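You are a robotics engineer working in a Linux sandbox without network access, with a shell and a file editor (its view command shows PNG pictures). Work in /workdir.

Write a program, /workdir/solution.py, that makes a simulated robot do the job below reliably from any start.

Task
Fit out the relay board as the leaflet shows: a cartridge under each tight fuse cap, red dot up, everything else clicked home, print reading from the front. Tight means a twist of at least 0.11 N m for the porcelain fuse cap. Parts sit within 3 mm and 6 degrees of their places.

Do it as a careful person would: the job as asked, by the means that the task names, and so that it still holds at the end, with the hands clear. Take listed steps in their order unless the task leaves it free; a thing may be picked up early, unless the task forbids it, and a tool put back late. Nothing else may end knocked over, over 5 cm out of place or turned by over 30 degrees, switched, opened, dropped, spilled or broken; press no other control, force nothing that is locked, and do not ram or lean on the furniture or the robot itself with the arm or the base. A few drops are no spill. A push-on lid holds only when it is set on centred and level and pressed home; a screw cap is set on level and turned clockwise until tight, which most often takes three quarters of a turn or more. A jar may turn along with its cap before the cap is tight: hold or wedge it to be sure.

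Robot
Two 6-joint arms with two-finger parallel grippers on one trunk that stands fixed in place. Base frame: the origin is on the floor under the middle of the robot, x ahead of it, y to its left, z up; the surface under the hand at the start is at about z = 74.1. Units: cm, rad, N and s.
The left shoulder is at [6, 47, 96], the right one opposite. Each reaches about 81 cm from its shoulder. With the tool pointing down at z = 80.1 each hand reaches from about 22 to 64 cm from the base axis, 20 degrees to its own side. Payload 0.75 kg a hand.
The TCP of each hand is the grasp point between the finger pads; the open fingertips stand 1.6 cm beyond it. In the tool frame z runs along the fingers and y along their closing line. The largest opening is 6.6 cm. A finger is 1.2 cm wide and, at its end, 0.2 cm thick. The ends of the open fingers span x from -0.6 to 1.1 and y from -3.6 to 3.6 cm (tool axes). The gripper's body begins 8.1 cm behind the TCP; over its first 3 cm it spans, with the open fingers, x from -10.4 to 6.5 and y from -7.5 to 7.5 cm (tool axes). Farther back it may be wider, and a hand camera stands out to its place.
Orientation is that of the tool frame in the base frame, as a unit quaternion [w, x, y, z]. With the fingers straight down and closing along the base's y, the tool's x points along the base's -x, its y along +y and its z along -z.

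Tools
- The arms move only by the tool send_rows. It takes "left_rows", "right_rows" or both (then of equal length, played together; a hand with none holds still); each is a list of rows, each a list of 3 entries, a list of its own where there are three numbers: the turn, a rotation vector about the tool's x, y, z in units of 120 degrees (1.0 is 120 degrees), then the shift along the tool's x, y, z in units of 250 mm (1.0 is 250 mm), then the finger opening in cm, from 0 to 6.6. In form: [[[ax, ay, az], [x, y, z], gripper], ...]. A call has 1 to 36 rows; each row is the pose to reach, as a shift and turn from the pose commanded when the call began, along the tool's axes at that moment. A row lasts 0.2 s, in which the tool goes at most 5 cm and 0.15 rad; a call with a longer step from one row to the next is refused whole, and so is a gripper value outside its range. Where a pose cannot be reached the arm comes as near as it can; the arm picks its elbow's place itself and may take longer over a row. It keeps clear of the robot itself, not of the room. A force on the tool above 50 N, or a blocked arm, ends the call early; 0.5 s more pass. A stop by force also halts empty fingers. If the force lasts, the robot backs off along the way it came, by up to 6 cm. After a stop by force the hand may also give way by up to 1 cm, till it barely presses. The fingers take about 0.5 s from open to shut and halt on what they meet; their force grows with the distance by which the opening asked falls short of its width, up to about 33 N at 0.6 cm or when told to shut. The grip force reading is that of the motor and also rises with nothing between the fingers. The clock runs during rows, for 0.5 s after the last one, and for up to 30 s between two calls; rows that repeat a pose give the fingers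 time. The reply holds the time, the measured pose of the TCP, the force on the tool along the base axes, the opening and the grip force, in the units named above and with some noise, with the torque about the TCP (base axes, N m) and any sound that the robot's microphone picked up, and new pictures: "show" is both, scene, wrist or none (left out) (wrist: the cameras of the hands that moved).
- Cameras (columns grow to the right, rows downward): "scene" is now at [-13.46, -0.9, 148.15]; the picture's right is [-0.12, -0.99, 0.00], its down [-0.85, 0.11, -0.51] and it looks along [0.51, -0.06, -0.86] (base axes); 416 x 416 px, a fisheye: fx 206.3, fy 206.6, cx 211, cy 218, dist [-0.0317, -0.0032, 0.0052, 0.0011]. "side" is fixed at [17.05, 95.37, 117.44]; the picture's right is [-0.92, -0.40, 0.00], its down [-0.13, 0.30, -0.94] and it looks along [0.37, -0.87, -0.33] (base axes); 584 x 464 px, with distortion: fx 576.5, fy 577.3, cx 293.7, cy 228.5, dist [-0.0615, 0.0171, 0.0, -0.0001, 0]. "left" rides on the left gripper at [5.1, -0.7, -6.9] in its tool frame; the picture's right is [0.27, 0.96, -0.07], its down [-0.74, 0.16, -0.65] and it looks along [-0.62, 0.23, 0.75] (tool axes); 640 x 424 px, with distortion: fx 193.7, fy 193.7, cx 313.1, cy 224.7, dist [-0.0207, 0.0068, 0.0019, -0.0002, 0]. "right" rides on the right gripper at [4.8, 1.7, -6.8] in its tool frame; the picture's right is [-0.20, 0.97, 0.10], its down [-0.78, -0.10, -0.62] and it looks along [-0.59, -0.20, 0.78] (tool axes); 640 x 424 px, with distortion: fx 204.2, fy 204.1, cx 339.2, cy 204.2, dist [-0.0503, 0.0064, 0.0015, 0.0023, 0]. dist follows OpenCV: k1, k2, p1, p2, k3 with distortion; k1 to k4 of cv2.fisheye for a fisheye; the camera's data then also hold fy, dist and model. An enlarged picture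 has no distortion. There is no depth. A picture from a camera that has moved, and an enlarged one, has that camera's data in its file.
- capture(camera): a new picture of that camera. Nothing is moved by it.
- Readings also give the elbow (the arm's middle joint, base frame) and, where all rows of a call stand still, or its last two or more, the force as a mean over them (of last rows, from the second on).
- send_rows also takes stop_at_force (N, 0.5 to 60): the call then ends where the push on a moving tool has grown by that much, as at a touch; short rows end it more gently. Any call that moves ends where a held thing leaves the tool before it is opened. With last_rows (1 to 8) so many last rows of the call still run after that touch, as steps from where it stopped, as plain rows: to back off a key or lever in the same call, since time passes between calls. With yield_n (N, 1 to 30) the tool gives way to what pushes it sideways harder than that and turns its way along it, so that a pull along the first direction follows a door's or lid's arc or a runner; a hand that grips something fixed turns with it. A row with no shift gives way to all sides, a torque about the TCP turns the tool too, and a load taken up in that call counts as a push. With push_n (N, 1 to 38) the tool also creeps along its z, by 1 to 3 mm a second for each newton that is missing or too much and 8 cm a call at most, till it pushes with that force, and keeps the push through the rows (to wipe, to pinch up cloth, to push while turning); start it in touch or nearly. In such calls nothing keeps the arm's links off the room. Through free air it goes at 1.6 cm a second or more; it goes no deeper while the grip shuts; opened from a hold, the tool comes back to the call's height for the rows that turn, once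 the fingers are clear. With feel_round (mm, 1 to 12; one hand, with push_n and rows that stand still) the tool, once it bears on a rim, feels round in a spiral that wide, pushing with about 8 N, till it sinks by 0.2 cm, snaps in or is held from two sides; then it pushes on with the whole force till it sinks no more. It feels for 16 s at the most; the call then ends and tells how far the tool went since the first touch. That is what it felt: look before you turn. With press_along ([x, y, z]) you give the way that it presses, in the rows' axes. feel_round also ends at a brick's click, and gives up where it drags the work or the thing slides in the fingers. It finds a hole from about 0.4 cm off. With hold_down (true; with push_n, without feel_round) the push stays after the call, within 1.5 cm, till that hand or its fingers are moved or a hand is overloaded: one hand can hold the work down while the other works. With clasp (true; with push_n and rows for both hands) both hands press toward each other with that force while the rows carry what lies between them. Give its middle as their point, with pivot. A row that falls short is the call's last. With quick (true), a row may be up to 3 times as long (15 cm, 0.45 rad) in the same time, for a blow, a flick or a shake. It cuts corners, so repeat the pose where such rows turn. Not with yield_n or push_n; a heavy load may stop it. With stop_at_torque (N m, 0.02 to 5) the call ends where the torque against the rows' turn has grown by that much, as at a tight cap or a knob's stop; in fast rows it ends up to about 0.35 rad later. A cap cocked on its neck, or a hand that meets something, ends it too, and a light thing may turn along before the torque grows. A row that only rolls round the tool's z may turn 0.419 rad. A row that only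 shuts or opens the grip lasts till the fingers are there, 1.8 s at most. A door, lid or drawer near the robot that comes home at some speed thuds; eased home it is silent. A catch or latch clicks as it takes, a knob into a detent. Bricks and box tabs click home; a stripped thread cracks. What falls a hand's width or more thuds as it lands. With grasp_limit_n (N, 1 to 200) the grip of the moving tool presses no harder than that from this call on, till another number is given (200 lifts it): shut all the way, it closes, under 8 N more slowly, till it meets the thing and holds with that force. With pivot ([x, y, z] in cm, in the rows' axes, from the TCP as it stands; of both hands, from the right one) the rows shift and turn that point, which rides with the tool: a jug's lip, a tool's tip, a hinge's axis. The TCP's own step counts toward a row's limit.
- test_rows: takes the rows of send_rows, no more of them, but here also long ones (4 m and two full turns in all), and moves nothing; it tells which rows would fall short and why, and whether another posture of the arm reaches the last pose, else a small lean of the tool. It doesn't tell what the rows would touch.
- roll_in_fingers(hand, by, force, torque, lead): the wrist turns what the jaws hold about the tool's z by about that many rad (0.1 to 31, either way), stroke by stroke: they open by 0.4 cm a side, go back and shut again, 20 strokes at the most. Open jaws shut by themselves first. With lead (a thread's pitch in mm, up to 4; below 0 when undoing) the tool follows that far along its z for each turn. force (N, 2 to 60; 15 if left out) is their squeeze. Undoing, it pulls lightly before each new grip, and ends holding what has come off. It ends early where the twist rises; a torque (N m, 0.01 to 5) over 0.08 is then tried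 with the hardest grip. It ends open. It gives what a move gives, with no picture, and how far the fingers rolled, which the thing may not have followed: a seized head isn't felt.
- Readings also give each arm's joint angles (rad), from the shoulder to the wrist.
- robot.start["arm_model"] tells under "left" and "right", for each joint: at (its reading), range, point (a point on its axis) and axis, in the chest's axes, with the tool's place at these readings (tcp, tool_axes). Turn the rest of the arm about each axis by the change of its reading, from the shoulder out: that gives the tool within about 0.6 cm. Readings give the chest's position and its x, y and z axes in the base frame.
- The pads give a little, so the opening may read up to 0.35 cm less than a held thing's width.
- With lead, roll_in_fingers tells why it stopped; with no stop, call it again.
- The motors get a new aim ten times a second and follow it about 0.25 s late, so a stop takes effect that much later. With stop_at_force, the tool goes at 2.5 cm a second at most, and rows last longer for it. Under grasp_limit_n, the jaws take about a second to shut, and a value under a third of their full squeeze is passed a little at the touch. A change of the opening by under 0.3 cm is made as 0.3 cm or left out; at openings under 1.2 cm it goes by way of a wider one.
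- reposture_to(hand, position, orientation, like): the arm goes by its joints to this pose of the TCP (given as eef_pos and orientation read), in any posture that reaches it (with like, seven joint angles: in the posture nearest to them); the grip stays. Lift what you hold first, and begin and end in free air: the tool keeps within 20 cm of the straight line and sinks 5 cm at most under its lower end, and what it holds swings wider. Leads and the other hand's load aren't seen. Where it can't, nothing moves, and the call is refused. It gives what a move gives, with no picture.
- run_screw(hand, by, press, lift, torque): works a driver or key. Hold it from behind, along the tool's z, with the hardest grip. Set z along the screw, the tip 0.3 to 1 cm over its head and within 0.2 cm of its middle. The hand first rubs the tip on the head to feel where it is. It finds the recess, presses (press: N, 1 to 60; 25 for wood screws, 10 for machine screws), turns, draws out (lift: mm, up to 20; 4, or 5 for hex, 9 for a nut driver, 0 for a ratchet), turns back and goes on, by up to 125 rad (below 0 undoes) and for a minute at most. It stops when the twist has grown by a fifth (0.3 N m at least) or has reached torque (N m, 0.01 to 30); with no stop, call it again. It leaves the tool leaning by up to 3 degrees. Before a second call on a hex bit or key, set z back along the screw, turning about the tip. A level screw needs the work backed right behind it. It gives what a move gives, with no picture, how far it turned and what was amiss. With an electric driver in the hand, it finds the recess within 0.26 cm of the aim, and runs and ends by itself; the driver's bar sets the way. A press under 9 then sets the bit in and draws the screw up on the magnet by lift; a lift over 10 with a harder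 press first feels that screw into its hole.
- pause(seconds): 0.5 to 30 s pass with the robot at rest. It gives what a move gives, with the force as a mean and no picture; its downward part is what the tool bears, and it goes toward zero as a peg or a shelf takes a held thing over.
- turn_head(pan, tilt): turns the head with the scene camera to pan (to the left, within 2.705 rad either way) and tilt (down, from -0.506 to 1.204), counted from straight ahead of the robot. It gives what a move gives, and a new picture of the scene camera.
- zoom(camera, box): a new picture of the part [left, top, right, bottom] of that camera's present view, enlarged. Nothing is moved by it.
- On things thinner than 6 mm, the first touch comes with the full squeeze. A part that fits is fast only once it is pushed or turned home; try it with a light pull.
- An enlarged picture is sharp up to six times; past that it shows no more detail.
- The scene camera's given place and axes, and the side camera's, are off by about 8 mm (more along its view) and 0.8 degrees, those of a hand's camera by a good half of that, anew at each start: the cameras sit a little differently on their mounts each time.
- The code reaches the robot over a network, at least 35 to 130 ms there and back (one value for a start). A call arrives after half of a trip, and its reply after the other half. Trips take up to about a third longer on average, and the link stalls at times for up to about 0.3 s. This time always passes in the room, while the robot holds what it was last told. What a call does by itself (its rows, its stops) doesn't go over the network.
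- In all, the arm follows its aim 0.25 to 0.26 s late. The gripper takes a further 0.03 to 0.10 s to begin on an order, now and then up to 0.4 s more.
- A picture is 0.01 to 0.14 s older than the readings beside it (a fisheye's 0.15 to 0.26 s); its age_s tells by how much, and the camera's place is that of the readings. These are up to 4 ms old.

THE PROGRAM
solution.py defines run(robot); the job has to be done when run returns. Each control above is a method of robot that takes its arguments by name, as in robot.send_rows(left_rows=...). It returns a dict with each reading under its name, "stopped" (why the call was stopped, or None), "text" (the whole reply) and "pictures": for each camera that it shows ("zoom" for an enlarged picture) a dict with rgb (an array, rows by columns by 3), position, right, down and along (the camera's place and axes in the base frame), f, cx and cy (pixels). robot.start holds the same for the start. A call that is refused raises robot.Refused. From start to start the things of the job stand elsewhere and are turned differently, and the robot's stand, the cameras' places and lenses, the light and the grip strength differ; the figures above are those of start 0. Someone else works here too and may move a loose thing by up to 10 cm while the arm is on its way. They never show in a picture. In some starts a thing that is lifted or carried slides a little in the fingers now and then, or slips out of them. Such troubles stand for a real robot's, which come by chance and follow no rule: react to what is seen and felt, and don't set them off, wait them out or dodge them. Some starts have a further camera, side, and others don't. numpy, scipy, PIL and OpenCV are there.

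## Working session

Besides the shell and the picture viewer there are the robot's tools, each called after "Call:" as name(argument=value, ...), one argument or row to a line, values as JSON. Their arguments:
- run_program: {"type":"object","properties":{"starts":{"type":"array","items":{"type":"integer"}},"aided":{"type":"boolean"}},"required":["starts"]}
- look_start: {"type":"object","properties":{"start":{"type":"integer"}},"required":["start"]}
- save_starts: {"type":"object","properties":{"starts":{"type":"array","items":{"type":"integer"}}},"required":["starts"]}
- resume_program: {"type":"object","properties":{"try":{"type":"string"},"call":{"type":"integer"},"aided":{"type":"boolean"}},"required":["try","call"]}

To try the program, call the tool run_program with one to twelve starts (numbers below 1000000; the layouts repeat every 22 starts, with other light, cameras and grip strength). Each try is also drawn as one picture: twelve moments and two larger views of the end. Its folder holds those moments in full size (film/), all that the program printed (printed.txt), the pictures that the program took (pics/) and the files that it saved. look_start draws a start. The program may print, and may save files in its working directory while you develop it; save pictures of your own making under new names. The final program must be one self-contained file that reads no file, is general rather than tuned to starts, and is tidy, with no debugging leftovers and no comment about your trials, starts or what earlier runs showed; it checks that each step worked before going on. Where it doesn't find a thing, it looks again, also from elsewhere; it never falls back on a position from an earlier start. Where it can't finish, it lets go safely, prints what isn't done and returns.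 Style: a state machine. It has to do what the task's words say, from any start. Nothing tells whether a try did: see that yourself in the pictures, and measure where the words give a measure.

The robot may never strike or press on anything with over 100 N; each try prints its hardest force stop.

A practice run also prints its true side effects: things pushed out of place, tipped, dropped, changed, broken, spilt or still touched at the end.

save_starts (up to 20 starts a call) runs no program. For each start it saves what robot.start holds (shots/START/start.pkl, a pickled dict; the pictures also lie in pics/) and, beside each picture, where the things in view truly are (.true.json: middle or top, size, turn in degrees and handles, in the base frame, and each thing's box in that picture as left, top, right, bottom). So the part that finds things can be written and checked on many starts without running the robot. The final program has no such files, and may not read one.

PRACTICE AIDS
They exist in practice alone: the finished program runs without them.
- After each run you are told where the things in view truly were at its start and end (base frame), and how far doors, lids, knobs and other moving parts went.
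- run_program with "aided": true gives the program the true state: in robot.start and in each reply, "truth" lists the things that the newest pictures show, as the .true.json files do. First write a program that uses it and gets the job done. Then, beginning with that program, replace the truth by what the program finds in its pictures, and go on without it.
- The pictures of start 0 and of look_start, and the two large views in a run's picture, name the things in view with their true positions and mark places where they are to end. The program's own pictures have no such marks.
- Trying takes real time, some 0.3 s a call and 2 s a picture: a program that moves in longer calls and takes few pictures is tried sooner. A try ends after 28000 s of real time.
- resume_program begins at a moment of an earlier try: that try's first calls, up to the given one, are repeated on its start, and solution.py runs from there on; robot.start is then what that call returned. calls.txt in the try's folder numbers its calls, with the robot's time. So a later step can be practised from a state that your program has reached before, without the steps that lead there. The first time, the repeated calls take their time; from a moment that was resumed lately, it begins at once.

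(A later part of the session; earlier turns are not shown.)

Call:
run_program(
  starts=[78],
  aided=true,
)

```text
start 78: the program ran to its end; ended at 91 s after 74 calls; force stops 0; side effects: none; picture: runs/043_start78/film.png
truly, at the start (base frame, cm): fuse cartridge middle [45.9, 28.8, 77.1], turned -119.0 degrees; fuse cartridge middle [41.7, 38.1, 77.1], turned -36.0 degrees; fuse cartridge middle [49.4, 46.5, 77.1], turned -137.0 degrees; porcelain fuse cap middle [58.5, 29.7, 76.6], turned -69.0 degrees; porcelain fuse cap middle [67.5, 39.2, 76.6], turned -58.0 degrees; porcelain fuse cap middle [59.2, 36.5, 76.6], turned -12.0 degrees; blue plug-in relay middle [30.3, 24.3, 76.6], turned -71.0 degrees; orange plug-in relay middle [40.7, 27.2, 76.6], turned -101.0 degrees; orange plug-in relay middle [49.4, 32.3, 76.6], turned 84.0 degrees; blue plug-in relay middle [33.8, 42.6, 76.6], turned 31.0 degrees; plug-in timer middle [33.7, -6.0, 77.9], turned -104.0 degrees; plug-in timer middle [43.2, -23.6, 77.9], turned -73.0 degrees; auxiliary contact block middle [42.2, -16.2, 76.4], turned -84.0 degrees; green terminal block middle [37.7, 31.2, 76.1], turned 13.0 degrees; orange terminal block middle [39.0, 48.3, 76.1], turned -83.0 degrees; duct cover middle [57.4, -17.8, 75.2], turned -53.0 degrees
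truly, at the end (base frame, cm): fuse cartridge middle [45.9, 28.8, 77.1], turned -119.0 degrees; fuse cartridge middle [41.7, 38.1, 77.1], turned -36.0 degrees; fuse cartridge middle [49.4, 46.5, 77.1], turned -137.0 degrees; porcelain fuse cap middle [58.5, 29.7, 76.6], turned -69.0 degrees; porcelain fuse cap middle [67.5, 39.2, 76.6], turned -58.0 degrees; porcelain fuse cap middle [59.2, 36.5, 76.6], turned -12.0 degrees; blue plug-in relay middle [30.3, 24.3, 76.6], turned -71.0 degrees; orange plug-in relay middle [40.7, 27.2, 76.6], turned -101.0 degrees; orange plug-in relay middle [49.4, 32.3, 76.6], turned 84.0 degrees; blue plug-in relay middle [33.8, 42.6, 76.6], turned 31.0 degrees; plug-in timer middle [33.7, -6.0, 77.9], turned -104.0 degrees; plug-in timer middle [43.2, -23.6, 77.9], turned -73.0 degrees; auxiliary contact block middle [42.2, -16.2, 76.4], turned -84.0 degrees; green terminal block middle [37.7, 31.2, 76.1], turned 13.0 degrees; orange terminal block middle [39.0, 48.3, 76.1], turned -83.0 degrees; duct cover middle [57.4, -17.8, 75.2], turned -53.0 degrees
```

```bash
cd /workdir && cp tmp/final_042.py solution.py; cut -c1-170 runs/043_start78/log.txt | grep -v capture | head -60
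```

```text
#0 t0 r0 wake
  at 2 left [ 41.24  34.62 109.42] [([33.7, -6.0, 77.9], 0), ([43.2, -23.6, 77.9], 0)] 
  at 3 left [ 28.04  59.91 105.93] [([33.7, -6.0, 77.9], 0), ([43.2, -23.6, 77.9], 0)] 
  at 5 right [ 34.64  -6.31 102.07] [([33.7, -6.0, 77.9], 0), ([43.2, -23.6, 77.9], 0)] 
  at 6 right [ 27.92 -60.09 105.89] [([33.7, -6.0, 77.9], 0), ([43.2, -23.6, 77.9], 0)] 
#6 t14 r8 find_board
#8 t15 r11 calibrate
  at 9 left [35.84 16.4  91.45] [([33.7, -6.0, 77.9], 0), ([43.2, -23.6, 77.9], 0)] 
  at 11 left [35.82 16.33 91.41] [([33.7, -6.0, 77.9], 0), ([43.2, -23.6, 77.9], 0)] 
  at 13 left [41.09  6.01 88.63] [([33.7, -6.0, 77.9], 0), ([43.2, -23.6, 77.9], 0)] 
  at 15 left [48.9  25.3  87.16] [([33.7, -6.0, 77.9], 0), ([43.2, -23.6, 77.9], 0)] 
  at 17 left [49.91 13.17 88.52] [([33.7, -6.0, 77.9], 0), ([43.2, -23.6, 77.9], 0)] 
  at 19 left [33.89 15.78 87.71] [([33.7, -6.0, 77.9], 0), ([43.2, -23.6, 77.9], 0)] 
  at 21 left [33.76 15.87 87.71] [([33.7, -6.0, 77.9], 0), ([43.2, -23.6, 77.9], 0)] 
  at 23 left [38.21 10.31 88.46] [([33.7, -6.0, 77.9], 0), ([43.2, -23.6, 77.9], 0)] 
  at 25 left [ 28.03  60.04 105.96] [([33.7, -6.0, 77.9], 0), ([43.2, -23.6, 77.9], 0)] 
  at 26 right [37.19  0.2  91.96] [([33.7, -6.0, 77.9], 0), ([43.2, -23.6, 77.9], 0)] 
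  at 28 right [37.2   0.21 91.96] [([33.7, -6.0, 77.9], 0), ([43.2, -23.6, 77.9], 0)] 
  at 30 right [39.94  9.42 88.52] [([33.7, -6.0, 77.9], 0), ([43.2, -23.6, 77.9], 0)] 
  at 32 right [51.52 -7.21 87.21] [([33.7, -6.0, 77.9], 0), ([43.2, -23.6, 77.9], 0)] 
  at 34 right [50.88  5.01 88.56] [([33.7, -6.0, 77.9], 0), ([43.2, -23.6, 77.9], 0)] 
  at 36 right [35.12 -0.48 87.42] [([33.7, -6.0, 77.9], 0), ([43.2, -23.6, 77.9], 0)] 
  at 38 right [35.01 -0.6  87.4 ] [([33.7, -6.0, 77.9], 0), ([43.2, -23.6, 77.9], 0)] 
  at 40 right [38.52  5.84 88.31] [([33.7, -6.0, 77.9], 0), ([43.2, -23.6, 77.9], 0)] 
 board [ 50.48   8.89  75.66   0.     0.   -85.33] 0.993 12 4
  [-0.22  0.2  -0.22  0.86  2.05  1.31] [0.9 1.8 -7.2 -0.2 0.1 0.1] [0.03 0.09] [array([ 0.01, -0.  , -0.03]), array([-0.  , -0.02,  0.06])]
  [ 1.19  0.17  0.12 -2.83  1.12 -0.15] [1.8 -3.0 1.1 -0.1 -0.3 -0.3] [-0.27 -0.18] [array([-0.02,  0.02,  0.01]), array([ 0.  , -0.04,  0.01])]
#41 t82 r62 survey
  at 42 right [ 27.88 -59.93 105.98] [([33.7, -6.0, 77.9], 0), ([43.2, -23.6, 77.9], 0)] 
 missing []
```

```bash
cd /workdir && cat > dev/timers.py <<'E'
LIMIT=2500
Job.open_seats=lambda s:[(k,x) for k in s.bench.kinds[3:4] for x in s.bench.open_seats(k)]
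_run0=run
def run(robot):
    o=robot.capture(camera='scene');T=o.get('truth') or [];T=T.get('things',[]) if isinstance(T,dict) else T
    print('timers now',[(t['centre'],t.get('tilt')) for t in T if 'timer' in t['name']])
    spy=Spy(robot);spy.start=dict(robot.start,pictures={n:robot.capture(camera=n)['pictures'][n] for n in('left','right')})
    j=Job(spy);JOB.append(j);j.run(j.wake)
E
cat > solution.py <<'E'
def run(robot):
    o=robot.capture(camera='scene');T=o.get('truth') or [];T=T.get('things',[]) if isinstance(T,dict) else T
    print('timers now',[(t['centre'],t.get('tilt')) for t in T if 'timer' in t['name']])
E
```

```text
(no output)
```

Call:
resume_program(
  try="042_start78",
  call=35,
  aided=true,
)

```text
start 78: the program ran to its end; ended at 70 s after 1 calls; force stops 0; side effects: none; picture: runs/044_start78/film.png
truly, at the start (base frame, cm): fuse cartridge middle [45.9, 28.8, 77.1], turned -119.0 degrees; fuse cartridge middle [41.7, 38.1, 77.1], turned -36.0 degrees; fuse cartridge middle [49.4, 46.5, 77.1], turned -137.0 degrees; porcelain fuse cap middle [58.5, 29.7, 76.6], turned -69.0 degrees; porcelain fuse cap middle [67.5, 39.2, 76.6], turned -58.0 degrees; porcelain fuse cap middle [59.2, 36.5, 76.6], turned -12.0 degrees; blue plug-in relay middle [30.3, 24.3, 76.6], turned -71.0 degrees; orange plug-in relay middle [40.7, 27.2, 76.6], turned -101.0 degrees; orange plug-in relay middle [49.4, 32.3, 76.6], turned 84.0 degrees; blue plug-in relay middle [33.8, 42.6, 76.6], turned 31.0 degrees; plug-in timer middle [33.7, -6.0, 77.9], turned -104.0 degrees; plug-in timer middle [43.2, -23.6, 77.9], turned -73.0 degrees; auxiliary contact block middle [42.2, -16.2, 76.4], turned -84.0 degrees; green terminal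 block middle [37.7, 31.2, 76.1], turned 13.0 degrees; orange terminal block middle [39.0, 48.3, 76.1], turned -83.0 degrees; duct cover middle [57.4, -17.8, 75.2], turned -53.0 degrees
truly, at the end (base frame, cm): fuse cartridge middle [45.9, 28.8, 77.1], turned -119.0 degrees; fuse cartridge middle [41.7, 38.1, 77.1], turned -36.0 degrees; fuse cartridge middle [49.4, 46.5, 77.1], turned -137.0 degrees; porcelain fuse cap middle [58.5, 29.7, 76.6], turned -69.0 degrees; porcelain fuse cap middle [67.5, 39.2, 76.6], turned -58.0 degrees; porcelain fuse cap middle [59.2, 36.5, 76.6], turned -12.0 degrees; blue plug-in relay middle [30.3, 24.3, 76.6], turned -71.0 degrees; orange plug-in relay middle [40.7, 27.2, 76.6], turned -101.0 degrees; orange plug-in relay middle [49.4, 32.3, 76.6], turned 84.0 degrees; blue plug-in relay middle [33.8, 42.6, 76.6], turned 31.0 degrees; plug-in timer middle [33.7, -6.0, 77.9], turned -104.0 degrees; plug-in timer middle [43.2, -23.6, 77.9], turned -73.0 degrees; auxiliary contact block middle [42.2, -16.2, 76.4], turned -84.0 degrees; green terminal block middle [37.7, 31.2, 76.1], turned 13.0 degrees; orange terminal block middle [39.0, 48.3, 76.1], turned -83.0 degrees; duct cover middle [57.4, -17.8, 75.2], turned -53.0 degrees
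timers now [([33.7, -6.0, 77.9], 0), ([43.2, -23.6, 77.9], 0)]
```

```bash
cd /workdir && python dev/build.py dev/dbg.py dev/timers.py
```

```text
(no output)
```

Call:
resume_program(
  try="042_start78",
  call=42,
  aided=true,
)

```text
start 78: the program ran to its end; ended at 839 s after 276 calls; force stops 0; side effects: none; picture: runs/045_start78/film.png
truly, at the start (base frame, cm): fuse cartridge middle [45.9, 28.8, 77.1], turned -119.0 degrees; fuse cartridge middle [41.7, 38.1, 77.1], turned -36.0 degrees; fuse cartridge middle [49.4, 46.5, 77.1], turned -137.0 degrees; porcelain fuse cap middle [58.5, 29.7, 76.6], turned -69.0 degrees; porcelain fuse cap middle [67.5, 39.2, 76.6], turned -58.0 degrees; porcelain fuse cap middle [59.2, 36.5, 76.6], turned -12.0 degrees; blue plug-in relay middle [30.3, 24.3, 76.6], turned -71.0 degrees; orange plug-in relay middle [40.7, 27.2, 76.6], turned -101.0 degrees; orange plug-in relay middle [49.4, 32.3, 76.6], turned 84.0 degrees; blue plug-in relay middle [33.8, 42.6, 76.6], turned 31.0 degrees; plug-in timer middle [33.7, -6.0, 77.9], turned -104.0 degrees; plug-in timer middle [43.2, -23.6, 77.9], turned -73.0 degrees; auxiliary contact block middle [42.2, -16.2, 76.4], turned -84.0 degrees; green terminal block middle [37.7, 31.2, 76.1], turned 13.0 degrees; orange terminal block middle [39.0, 48.3, 76.1], turned -83.0 degrees; duct cover middle [57.4, -17.8, 75.2], turned -53.0 degrees
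truly, at the end (base frame, cm): fuse cartridge middle [45.9, 28.8, 77.1], turned -119.0 degrees; fuse cartridge middle [41.7, 38.1, 77.1], turned -36.0 degrees; fuse cartridge middle [49.4, 46.5, 77.1], turned -137.0 degrees; porcelain fuse cap middle [58.5, 29.7, 76.6], turned -69.0 degrees; porcelain fuse cap middle [67.5, 39.2, 76.6], turned -58.0 degrees; porcelain fuse cap middle [59.2, 36.5, 76.6], turned -12.0 degrees; blue plug-in relay middle [30.3, 24.3, 76.6], turned -71.0 degrees; orange plug-in relay middle [40.7, 27.2, 76.6], turned -101.0 degrees; orange plug-in relay middle [49.4, 32.3, 76.6], turned 84.0 degrees; blue plug-in relay middle [33.8, 42.6, 76.6], turned 31.0 degrees; plug-in timer middle [51.6, -3.6, 80.1], turned -86.0 degrees; plug-in timer middle [59.9, -2.9, 80.2], turned -85.0 degrees; auxiliary contact block middle [42.2, -16.2, 76.4], turned -84.0 degrees; green terminal block middle [37.7, 31.2, 76.1], turned 13.0 degrees; orange terminal block middle [39.0, 48.3, 76.1], turned -83.0 degrees; duct cover middle [57.4, -17.8, 75.2], turned -53.0 degrees
timers now [([29.6, -0.8, 76.6], 90), ([43.2, -23.6, 77.9], 0)]
The relay board is fitted out.
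```

```bash
cd /workdir && cp tmp/final_042.py solution.py; grep "inspect\|survey\|missing\|ident\|seen\|SETB\|VERD\|search\|doubt\|Error" runs/045_start78/log.txt | cut -c1-120 | head -40
```

```text
#39 t159 r56 survey
 missing [('timer', 1)]
#50 t167 r102 inspect timer stage right cost 4.90 tilt 10 [ 42.63 -23.53]
  seen 1.70 [0.9 0.4 0.0 -0.0 0.0 0.0] lean 0
#70 t230 r134 inspect timer fit right cost 1.90 tilt 55 [ 32. -12.]
  seen 1.64 [1.1 0.3 -0.0 0.0 0.0 -0.3] lean 0
  VERDICT timer ok [-0.12 -0.29  0.17  0.82  0.31 -0.35] 0.74 True
#104 t277 r168 search
  ident 0.56 timer [ 44.52 -24.37  75.97] [ 43.43 -21.68  76.87] lean 133
  ident 0.95 timer [69.58 12.7  76.44] [72.06 15.15 77.01] lean 123
  ident 0.99 timer [71.21 -8.8  76.95] [74.12 -9.38 76.83] lean 85
  ident 0.80 timer [78.39 25.94 77.19] [75.78 27.56 77.43] lean 108
  ident 1.82 timer [28.95 -1.41 76.44] [28.89 -1.43 76.3 ] lean 89
#169 t620 r460 inspect timer stage right cost 3.86 tilt -85 [29.57  2.43]
  seen 1.76 [-0.4 -0.2 0.6 -0.0 0.1 0.2] sure, lean 89
#188 t687 r490 inspect timer stage right cost 0.57 tilt 55 [ 28.08 -12.  ]
  seen 1.75 [0.0 0.8 -0.3 -0.0 -0.0 0.0] lean 90
#210 t726 r514 inspect timer stage left cost 3.33 tilt 10 [32.  6.]
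  seen 1.73 [-0.1 -0.9 -0.0 0.0 -0.0 -0.2] lean 0
#229 t775 r540 inspect timer fit right cost 0.33 tilt 30 [32.  6.]
  seen 1.82 [0.1 -1.3 -0.0 0.0 0.0 0.0] lean 0
  VERDICT timer ok [-0.19 -0.03  0.14  0.27 -0.09 -0.57] 0.80 True
```

```bash
cd /workdir && cat > tmp/q11.py <<'E'
import sys;sys.path.insert(0,'/workdir/dev')
from lib import *
from multiprocessing import Pool
S,j=job_at('043_start78',41);b=j.bench
for arm in j.arms:
    goals=[b.board@S.hand_pose((-x*arm.side,y,z),90-yaw*arm.side,tilt) for x,y,z,yaw,tilt in S.VIEWPOINTS]
    rest=S.hand_pose((28,60*arm.side,106),25*arm.side);arm.joints=arm.reach(rest);low=[]
    pts=np.r_[S.body_points(arm),S.finger_points(6.6)]
    for g in goals+[rest]:
        r=S.route(arm,g,b.obstacles());low.append(min(S.apply(arm.forward(q),pts)[:,2].min() for q in r)-b.table);arm.joints=r[-1]
    print(arm.name,'lowest point over the table',np.array(low))
print('timer height',b.kinds[3].shape.high[2])
S,j=job_at('045_start78',169)
b=j.bench;p=b.loose(b.kinds[3])[0];P0=p.place.copy();sh=p.kind.shape
print([np.round(P[:2,3]) for s,P in b.clutter if np.linalg.norm(P[:3,3]-p.middle)<15])
def f(i):
    r=np.random.default_rng(i);a=r.normal(size=6)*[.2,.2,.15,2,2,2]*(i>0)
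    p.place=b.above_table(sh,S.shift(*a[:3])@sh.turned(P0,*a[3:]*S.DEG)@S.turn(z=np.pi*(i%2)));b.map_clutter()
    m=S.plan_move(b,j.arms,p,j.seat)
    return a,sum(np.linalg.norm(P[:3,3]-p.middle)<10 for s,P in b.clutter),None if m is None else (m.purpose,round(float(m.cost),1))
with Pool(2) as P:
    for r in P.map(f,range(12)): print(*r)
E
python tmp/q11.py; grep -c . runs/043_start78/calls.txt; grep send_rows runs/043_start78/calls.txt | tail -6 | tr '\n' ';'
```

```text
left lowest point over the table [15.47 12.4  11.42 10.86 10.86 10.57 12.47]
right lowest point over the table [15.47 12.21 11.42 10.98 10.88 10.37 12.47]
timer height 6.639413907685076
[]
[ 0. -0.  0.  0. -0.  0.] 0 ('stage', 3.9)
[ 0.07  0.16  0.05 -2.61  1.81  0.89] 0 ('stage', 1.3)
[ 0.04 -0.1  -0.06 -4.88  3.6   2.29] 0 ('stage', 0.6)
[ 0.41 -0.51  0.06 -1.14 -0.91 -0.43] 0 ('stage', 5.8)
[-0.13 -0.03  0.25  1.32 -3.28 -0.01] 0 ('stage', 3.9)
[-0.16 -0.26 -0.04  0.84  2.27  0.22] 0 ('stage', 2.1)
[ 0.21  0.36 -0.38 -0.28  2.03  2.7 ] 0 ('stage', 1.0)
[ 0.    0.06 -0.04 -1.78 -0.91 -1.98] 0 ('stage', 2.8)
[-0.35 -0.27 -0.2  -0.7  -4.63 -0.38] 0 ('stage', 3.9)
[-0.16  0.05 -0.25  1.31  2.29 -0.91] 0 ('stage', 2.3)
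[-0.22 -0.15 -0.12  0.53 -0.5   0.25] 0 ('stage', 3.9)
[ 0.01  0.27  0.18 -1.02 -0.6  -1.05] 0 ('stage', 2.5)
74
48 66.1 s send_rows;51 70.7 s send_rows;54 75.7 s send_rows;57 77.5 s send_rows;60 82.1 s send_rows;63 89.8 s send_rows;
```

```bash
cd /workdir && sed -n 595,673p runs/042_start78/calls.txt | tr '\n' ';' | sed 's/ s / /g;s/send_rows/m/g;s/zoom/Z/g'; cat > dev/t2.py <<'E'
LIMIT=2500
Job.open_seats=lambda s:[(k,x) for k in s.bench.kinds[3:4] for x in s.bench.open_seats(k)]
_res2=restore
def restore(j,*a):
    _res2(j,*a);b=j.bench
    for arm in j.arms: arm.read(j.robot.start);arm.opening=arm.width;arm.find_aim()
    for k in b.kinds[:3]:
        for p,s in zip(b.loose(k),k.seats): p.seat,p.place=s,b.on_board(s,k.home)
    j.searches.clear();return j.choose
E
python dev/build.py dev/dbg.py dev/t2.py 045_start78:104
```

```text
595 1184.1 m;596 1184.2 Z;597 1184.4 Z;598 1191.2 m;599 1197.0 m;600 1197.1 Z;601 1202.2 m;602 1207.3 m;603 1207.4 Z;604 1242.6 m;605 1247.2 m;606 1247.3 Z;607 1253.5 m;608 1253.6 Z;609 1286.4 m;610 1292.1 m;611 1292.2 Z;612 1297.4 m;613 1302.4 m;614 1302.5 Z;615 1335.4 m;616 1339.7 m;617 1339.8 Z;618 1344.7 m;619 1344.8 Z;620 1378.6 m;621 1384.4 m;622 1384.5 Z;623 1389.4 m;624 1394.0 m;625 1394.1 Z;626 1428.4 m;627 1428.5 Z;628 1434.7 m;629 1440.4 m;630 1445.8 m;631 1445.9 Z;632 1449.2 m;633 1449.3 Z;634 1455.7 m;635 1460.7 m;636 1465.7 m;637 1465.8 Z;638 1471.8 m;639 1476.6 m;640 1481.5 m;641 1481.6 Z;642 1487.6 m;643 1492.4 m;644 1496.8 m;645 1497.0 Z;646 1502.2 m;647 1506.7 m;648 1506.8 Z;649 1518.2 m;650 1525.2 m;651 1525.3 Z;652 1530.5 m;653 1535.1 m;654 1535.2 Z;655 1568.4 m;656 1573.8 m;657 1578.8 m;658 1578.9 Z;659 1590.5 m;660 1597.9 m;661 1598.0 Z;662 1602.7 m;663 1607.3 m;664 1607.4 Z;665 1641.9 m;666 1646.2 m;667 1646.3 Z;668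 1653.6 m;669 1660.6 m;670 1660.7 Z;671 1691.0 m;672 1696.0 m;673 1696.1 Z;
```

Call:
resume_program(
  try="042_start78",
  call=595,
)

```text
start 78: the program ran to its end; ended at 1383 s after 62 calls; force stops 0; side effects: none; picture: runs/046_start78/film.png
truly, at the start (base frame, cm): fuse cartridge middle [45.9, 28.8, 77.1], turned -119.0 degrees; fuse cartridge middle [41.7, 38.1, 77.1], turned -36.0 degrees; fuse cartridge middle [49.4, 46.5, 77.1], turned -137.0 degrees; porcelain fuse cap middle [58.5, 29.7, 76.6], turned -69.0 degrees; porcelain fuse cap middle [67.5, 39.2, 76.6], turned -58.0 degrees; porcelain fuse cap middle [59.2, 36.5, 76.6], turned -12.0 degrees; blue plug-in relay middle [30.3, 24.3, 76.6], turned -71.0 degrees; orange plug-in relay middle [40.7, 27.2, 76.6], turned -101.0 degrees; orange plug-in relay middle [49.4, 32.3, 76.6], turned 84.0 degrees; blue plug-in relay middle [33.8, 42.6, 76.6], turned 31.0 degrees; plug-in timer middle [33.7, -6.0, 77.9], turned -104.0 degrees; plug-in timer middle [43.2, -23.6, 77.9], turned -73.0 degrees; auxiliary contact block middle [42.2, -16.2, 76.4], turned -84.0 degrees; green terminal block middle [37.7, 31.2, 76.1], turned 13.0 degrees; orange terminal block middle [39.0, 48.3, 76.1], turned -83.0 degrees; duct cover middle [57.4, -17.8, 75.2], turned -53.0 degrees
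truly, at the end (base frame, cm): fuse cartridge middle [57.9, 22.3, 79.1], turned -145.0 degrees; fuse cartridge middle [58.9, 10.5, 79.1], turned -121.0 degrees; porcelain fuse cap middle [58.0, 22.3, 80.1], turned 91.0 degrees; porcelain fuse cap middle [58.9, 10.5, 80.1], turned 137.0 degrees; porcelain fuse cap middle [58.4, 16.4, 80.1], turned 104.0 degrees; blue plug-in relay middle [30.3, 24.3, 76.6], turned -71.0 degrees; orange plug-in relay middle [40.7, 27.2, 76.6], turned -101.0 degrees; orange plug-in relay middle [49.4, 32.3, 76.6], turned 84.0 degrees; blue plug-in relay middle [33.8, 42.6, 76.6], turned 31.0 degrees; plug-in timer middle [29.6, -0.8, 76.6], turned 80.0 degrees; plug-in timer middle [59.9, -2.9, 80.2], turned -85.0 degrees; auxiliary contact block middle [59.4, 4.0, 83.7], turned -85.0 degrees; green terminal block middle [37.7, 31.2, 76.1], turned 13.0 degrees; orange terminal block middle [39.0, 48.3, 76.1], turned -83.0 degrees; duct cover middle [57.4, -17.8, 75.2], turned -53.0 degrees; duct cover middle [68.7, -18.1, 75.2], turned -88.0 degrees
Not done: timer 1 of 2.
```

```bash
cd /workdir && cp tmp/final_042.py solution.py; grep "inspect\|survey\|missing\|ident\|seen\|SETB\|VERD\|search\|doubt\|Error" runs/046_start78/log.txt | cut -c1-120 | head -40
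```

```text
#119 t1187 r711 search
  ident 1.00 timer [69.58 12.52 76.44] [71.74 15.09 77.15] lean 117
#149 t1304 r815 doubt
  ident 1.04 timer [71.74 15.09 78.07] [72.27 15.75 78.19] lean 110
  seen 1.01 [1.8 -1.6 -1.5 0.2 -0.4 0.5] sure, lean 117
#155 t1353 r863 survey
 missing []
```

```bash
cd /workdir && cat > tmp/q12.py <<'E'
import re,glob,numpy as np
rows=[]
for f in sorted(glob.glob('runs/0[234]*/log.txt')):
    if int(f[5:8])<25: continue
    L=open(f).read().split('\n');state='';k=0
    for i,l in enumerate(L):
        if l.startswith('#'): state=l.split()[3];k=0
        m=re.match(r'  ident (\S+) (.*?) \[(.*?)\] \[(.*?)\] lean (\d+)',l)
        if m and state=='search':
            k+=1
            if L[i+1].startswith('#') and float(m[1])>=1.0 or float(m[1])>=1.0 and float(m[4].split()[0])>68:
                nxt=[x for x in L[i+1:i+40] if re.search('doubt|look_again|SETBACK|VERDICT|set_down|survey',x)][:1]
                rows.append((float(m[1]),m[2][:14],f[5:8]+'/'+f.split('start')[1][:2],k,np.round(np.array(m[4].split(),float)).astype(int).tolist(),m[5],' '.join(nxt[0].split()[-1:] if nxt and nxt[0][0]=='#' else nxt[0].split()[:5] if nxt else [])[:30]))
for r in sorted(rows):
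    if r[0]<1.5: print(*r)
print(len(rows))
E
python tmp/q12.py
```

```text
1.0 timer 046/78 1 [72, 15, 77] 117 doubt
1.16 contact block 029/56 5 [33, 0, 77] 91 set_down
1.24 orange relay 030/53 1 [48, 16, 78] 113 set_down
1.26 orange relay 028/41 1 [45, 45, 74] 90 set_down
1.26 orange relay 029/47 1 [45, 27, 75] 90 set_down
1.28 blue relay 028/45 1 [42, 34, 75] 90 set_down
1.29 contact block 029/56 1 [48, -9, 76] 178 set_down
1.32 orange relay 029/53 2 [48, 16, 78] 113 survey
1.35 orange relay 028/37 1 [34, -8, 75] 90 set_down
1.36 blue relay 029/55 1 [48, 39, 76] 90 set_down
1.39 contact block 029/48 1 [32, 2, 75] 89 set_down
1.4 blue relay 029/54 2 [54, 13, 77] 74 SETBACK the hand does not
1.41 blue relay 029/50 1 [35, 26, 75] 90 set_down
1.41 blue relay 029/56 1 [30, 24, 75] 90 set_down
1.42 orange relay 029/55 1 [39, 36, 76] 91 set_down
1.43 contact block 029/53 1 [32, -12, 77] 89 set_down
1.47 contact block 029/49 1 [45, -15, 76] 90 SETBACK stopped in row 6
1.47 timer 029/56 2 [29, -6, 76] 90 set_down
1.48 contact block 029/51 1 [51, -23, 76] 89 SETBACK stopped in row 6
1.48 duct cover 033/17 1 [32, 0, 75] 92 set_down
1.48 fuse cap 029/54 3 [65, 17, 76] 86 set_down
1.49 contact block 029/51 1 [50, -19, 76] 89 set_down
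1.49 fuse cap 029/52 3 [71, 14, 76] 180 survey
55
```

```bash
cd /workdir && cat > tmp/e4.py <<'E'
import sys;sys.path.insert(0,'/workdir/dev')
from ed import *
edfun('h','search','''
    def search(self):
        """Looks for a missing part with the hand cameras: where the bench has changed, then all over it."""
        bench, kind = self.bench, self.wanted
        lost_at = bench.lost_at.pop(kind, bench.board[:3, 3])
        if not self.examine(kind, sorted(bench.changes(), key=lambda points: norm(points[0] - lost_at))):
            self.examine(kind, self.scan(kind, lost_at))
        return self.choose
''')
ed('h','''    def examine(self, kind, areas, expected=None):
        """Looks at some areas from three sides each for a missing part; says whether it is found."""
''','''    def scan(self, kind, origin):
        """Looks over the whole bench, from a point outwards: the areas in which a missing part seems to lie."""
        bench = self.bench
        for cell in sorted((np.r_[cell, bench.table] for cell in CELLS), key=lambda cell: norm(cell - origin)):
            views, spots = self.look_at(cell, CELL_RADIUS + 5), [pose(cell) @ rest for rest in kind.rests()]
            for score, place in bench.find_parts(views, kind, spots, 10, self.surroundings())[:1] if views else ():
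                if score > LIKELY + kind.handicap:
                    yield [apply(place, kind.shape.middle)]

    def examine(self, kind, areas, expected=None):
        """Looks for a part at some areas, from three sides each, till it is certain; says whether it is found."""
''')
ed('h','''            if expected:
''','''            if expected and norm(middle - expected.middle) < SEARCH_RADIUS:
''')
ed('h','''            self.examine(part.kind, [[part.middle]], part)
''','''            self.examine(part.kind, itertools.chain([[part.middle]], self.scan(part.kind, part.middle)), part)
''')
E
python tmp/e4.py && python dev/build.py dev/dbg.py dev/t2.py 045_start78:104
```

```text
(no output)
```

Call:
resume_program(
  try="042_start78",
  call=595,
)

```text
start 78: the program ran to its end; ended at 1725 s after 181 calls; force stops 0; side effects: none; picture: runs/047_start78/film.png
truly, at the start (base frame, cm): fuse cartridge middle [45.9, 28.8, 77.1], turned -119.0 degrees; fuse cartridge middle [41.7, 38.1, 77.1], turned -36.0 degrees; fuse cartridge middle [49.4, 46.5, 77.1], turned -137.0 degrees; porcelain fuse cap middle [58.5, 29.7, 76.6], turned -69.0 degrees; porcelain fuse cap middle [67.5, 39.2, 76.6], turned -58.0 degrees; porcelain fuse cap middle [59.2, 36.5, 76.6], turned -12.0 degrees; blue plug-in relay middle [30.3, 24.3, 76.6], turned -71.0 degrees; orange plug-in relay middle [40.7, 27.2, 76.6], turned -101.0 degrees; orange plug-in relay middle [49.4, 32.3, 76.6], turned 84.0 degrees; blue plug-in relay middle [33.8, 42.6, 76.6], turned 31.0 degrees; plug-in timer middle [33.7, -6.0, 77.9], turned -104.0 degrees; plug-in timer middle [43.2, -23.6, 77.9], turned -73.0 degrees; auxiliary contact block middle [42.2, -16.2, 76.4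], turned -84.0 degrees; green terminal block middle [37.7, 31.2, 76.1], turned 13.0 degrees; orange terminal block middle [39.0, 48.3, 76.1], turned -83.0 degrees; duct cover middle [57.4, -17.8, 75.2], turned -53.0 degrees
truly, at the end (base frame, cm): blue plug-in relay middle [30.3, 24.3, 76.6], turned -71.0 degrees; orange plug-in relay middle [40.7, 27.2, 76.6], turned -101.0 degrees; orange plug-in relay middle [49.4, 32.3, 76.6], turned 84.0 degrees; blue plug-in relay middle [33.8, 42.6, 76.6], turned 31.0 degrees; plug-in timer middle [51.6, -3.6, 80.1], turned -86.0 degrees; plug-in timer middle [59.9, -2.9, 80.2], turned -85.0 degrees; auxiliary contact block middle [59.4, 4.0, 83.7], turned -85.0 degrees; green terminal block middle [37.7, 31.2, 76.1], turned 13.0 degrees; orange terminal block middle [39.0, 48.3, 76.1], turned -83.0 degrees; duct cover middle [57.4, -17.8, 75.2], turned -53.0 degrees; duct cover middle [68.7, -18.1, 75.2], turned -88.0 degrees; link plug middle [38.0, 53.4, 77.3], turned -85.0 degrees; link plug middle [44.5, 52.9, 77.2], turned -82.0 degrees; transformer base middle [43.3, 70.1, 81.4], turned -96.0 degrees; contactor top middle [53.2, -49.2, 81.1], turned -85.0 degrees; burnt coil middle [45.1, -38.7, 76.3], turned -133.0 degrees
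The relay board is fitted out.
```

```bash
cd /workdir && cp tmp/final_042.py solution.py; grep "inspect\|survey\|missing\|ident\|SETB\|VERD\|search\|doubt\|Error" runs/047_start78/log.txt | cut -c1-120 | head -30
```

```text
#119 t1187 r8 search
  ident 0.97 timer [69.58 12.51 76.44] [71.71 15.22 77.01] lean 105
  ident 1.04 timer [71.17 -8.81 76.95] [74.3  -9.31 76.79] lean 88
  ident 0.79 timer [77.88 26.09 77.19] [76.1  27.58 78.49] lean 107
  ident 1.66 timer [28.86 -1.41 76.44] [28.89 -1.46 76.32] lean 89
#180 t1485 r255 inspect timer stage right cost 3.86 tilt -85 [29.56  2.4 ]
#210 t1559 r298 inspect timer stage right cost 0.57 tilt 55 [ 28.08 -12.  ]
#213 t1568 r311 inspect timer stage right cost 3.86 tilt 85 [ 35.81 -11.85]
#216 t1585 r320 inspect timer stage right cost 0.57 tilt 55 [ 28.06 -11.89]
#235 t1621 r343 inspect timer stage left cost 3.33 tilt 10 [32.  6.]
#254 t1672 r373 inspect timer fit right cost 0.33 tilt 30 [32.  6.]
  VERDICT timer ok [-0.28 -0.07  0.37  0.4  -0.05 -0.31] 0.73 True
```

```bash
cd /workdir && python dev/build.py && awk 'length>120' solution.py | wc -l; wc -l solution.py; grep -n "open(\|pickle\|truth\|log(" solution.py | grep -v "np.log" | head; cp solution.py tmp/final_048.py; rm -rf tmp/src_048; cp -r src tmp/src_048
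```

```text
0
2248 solution.py
```

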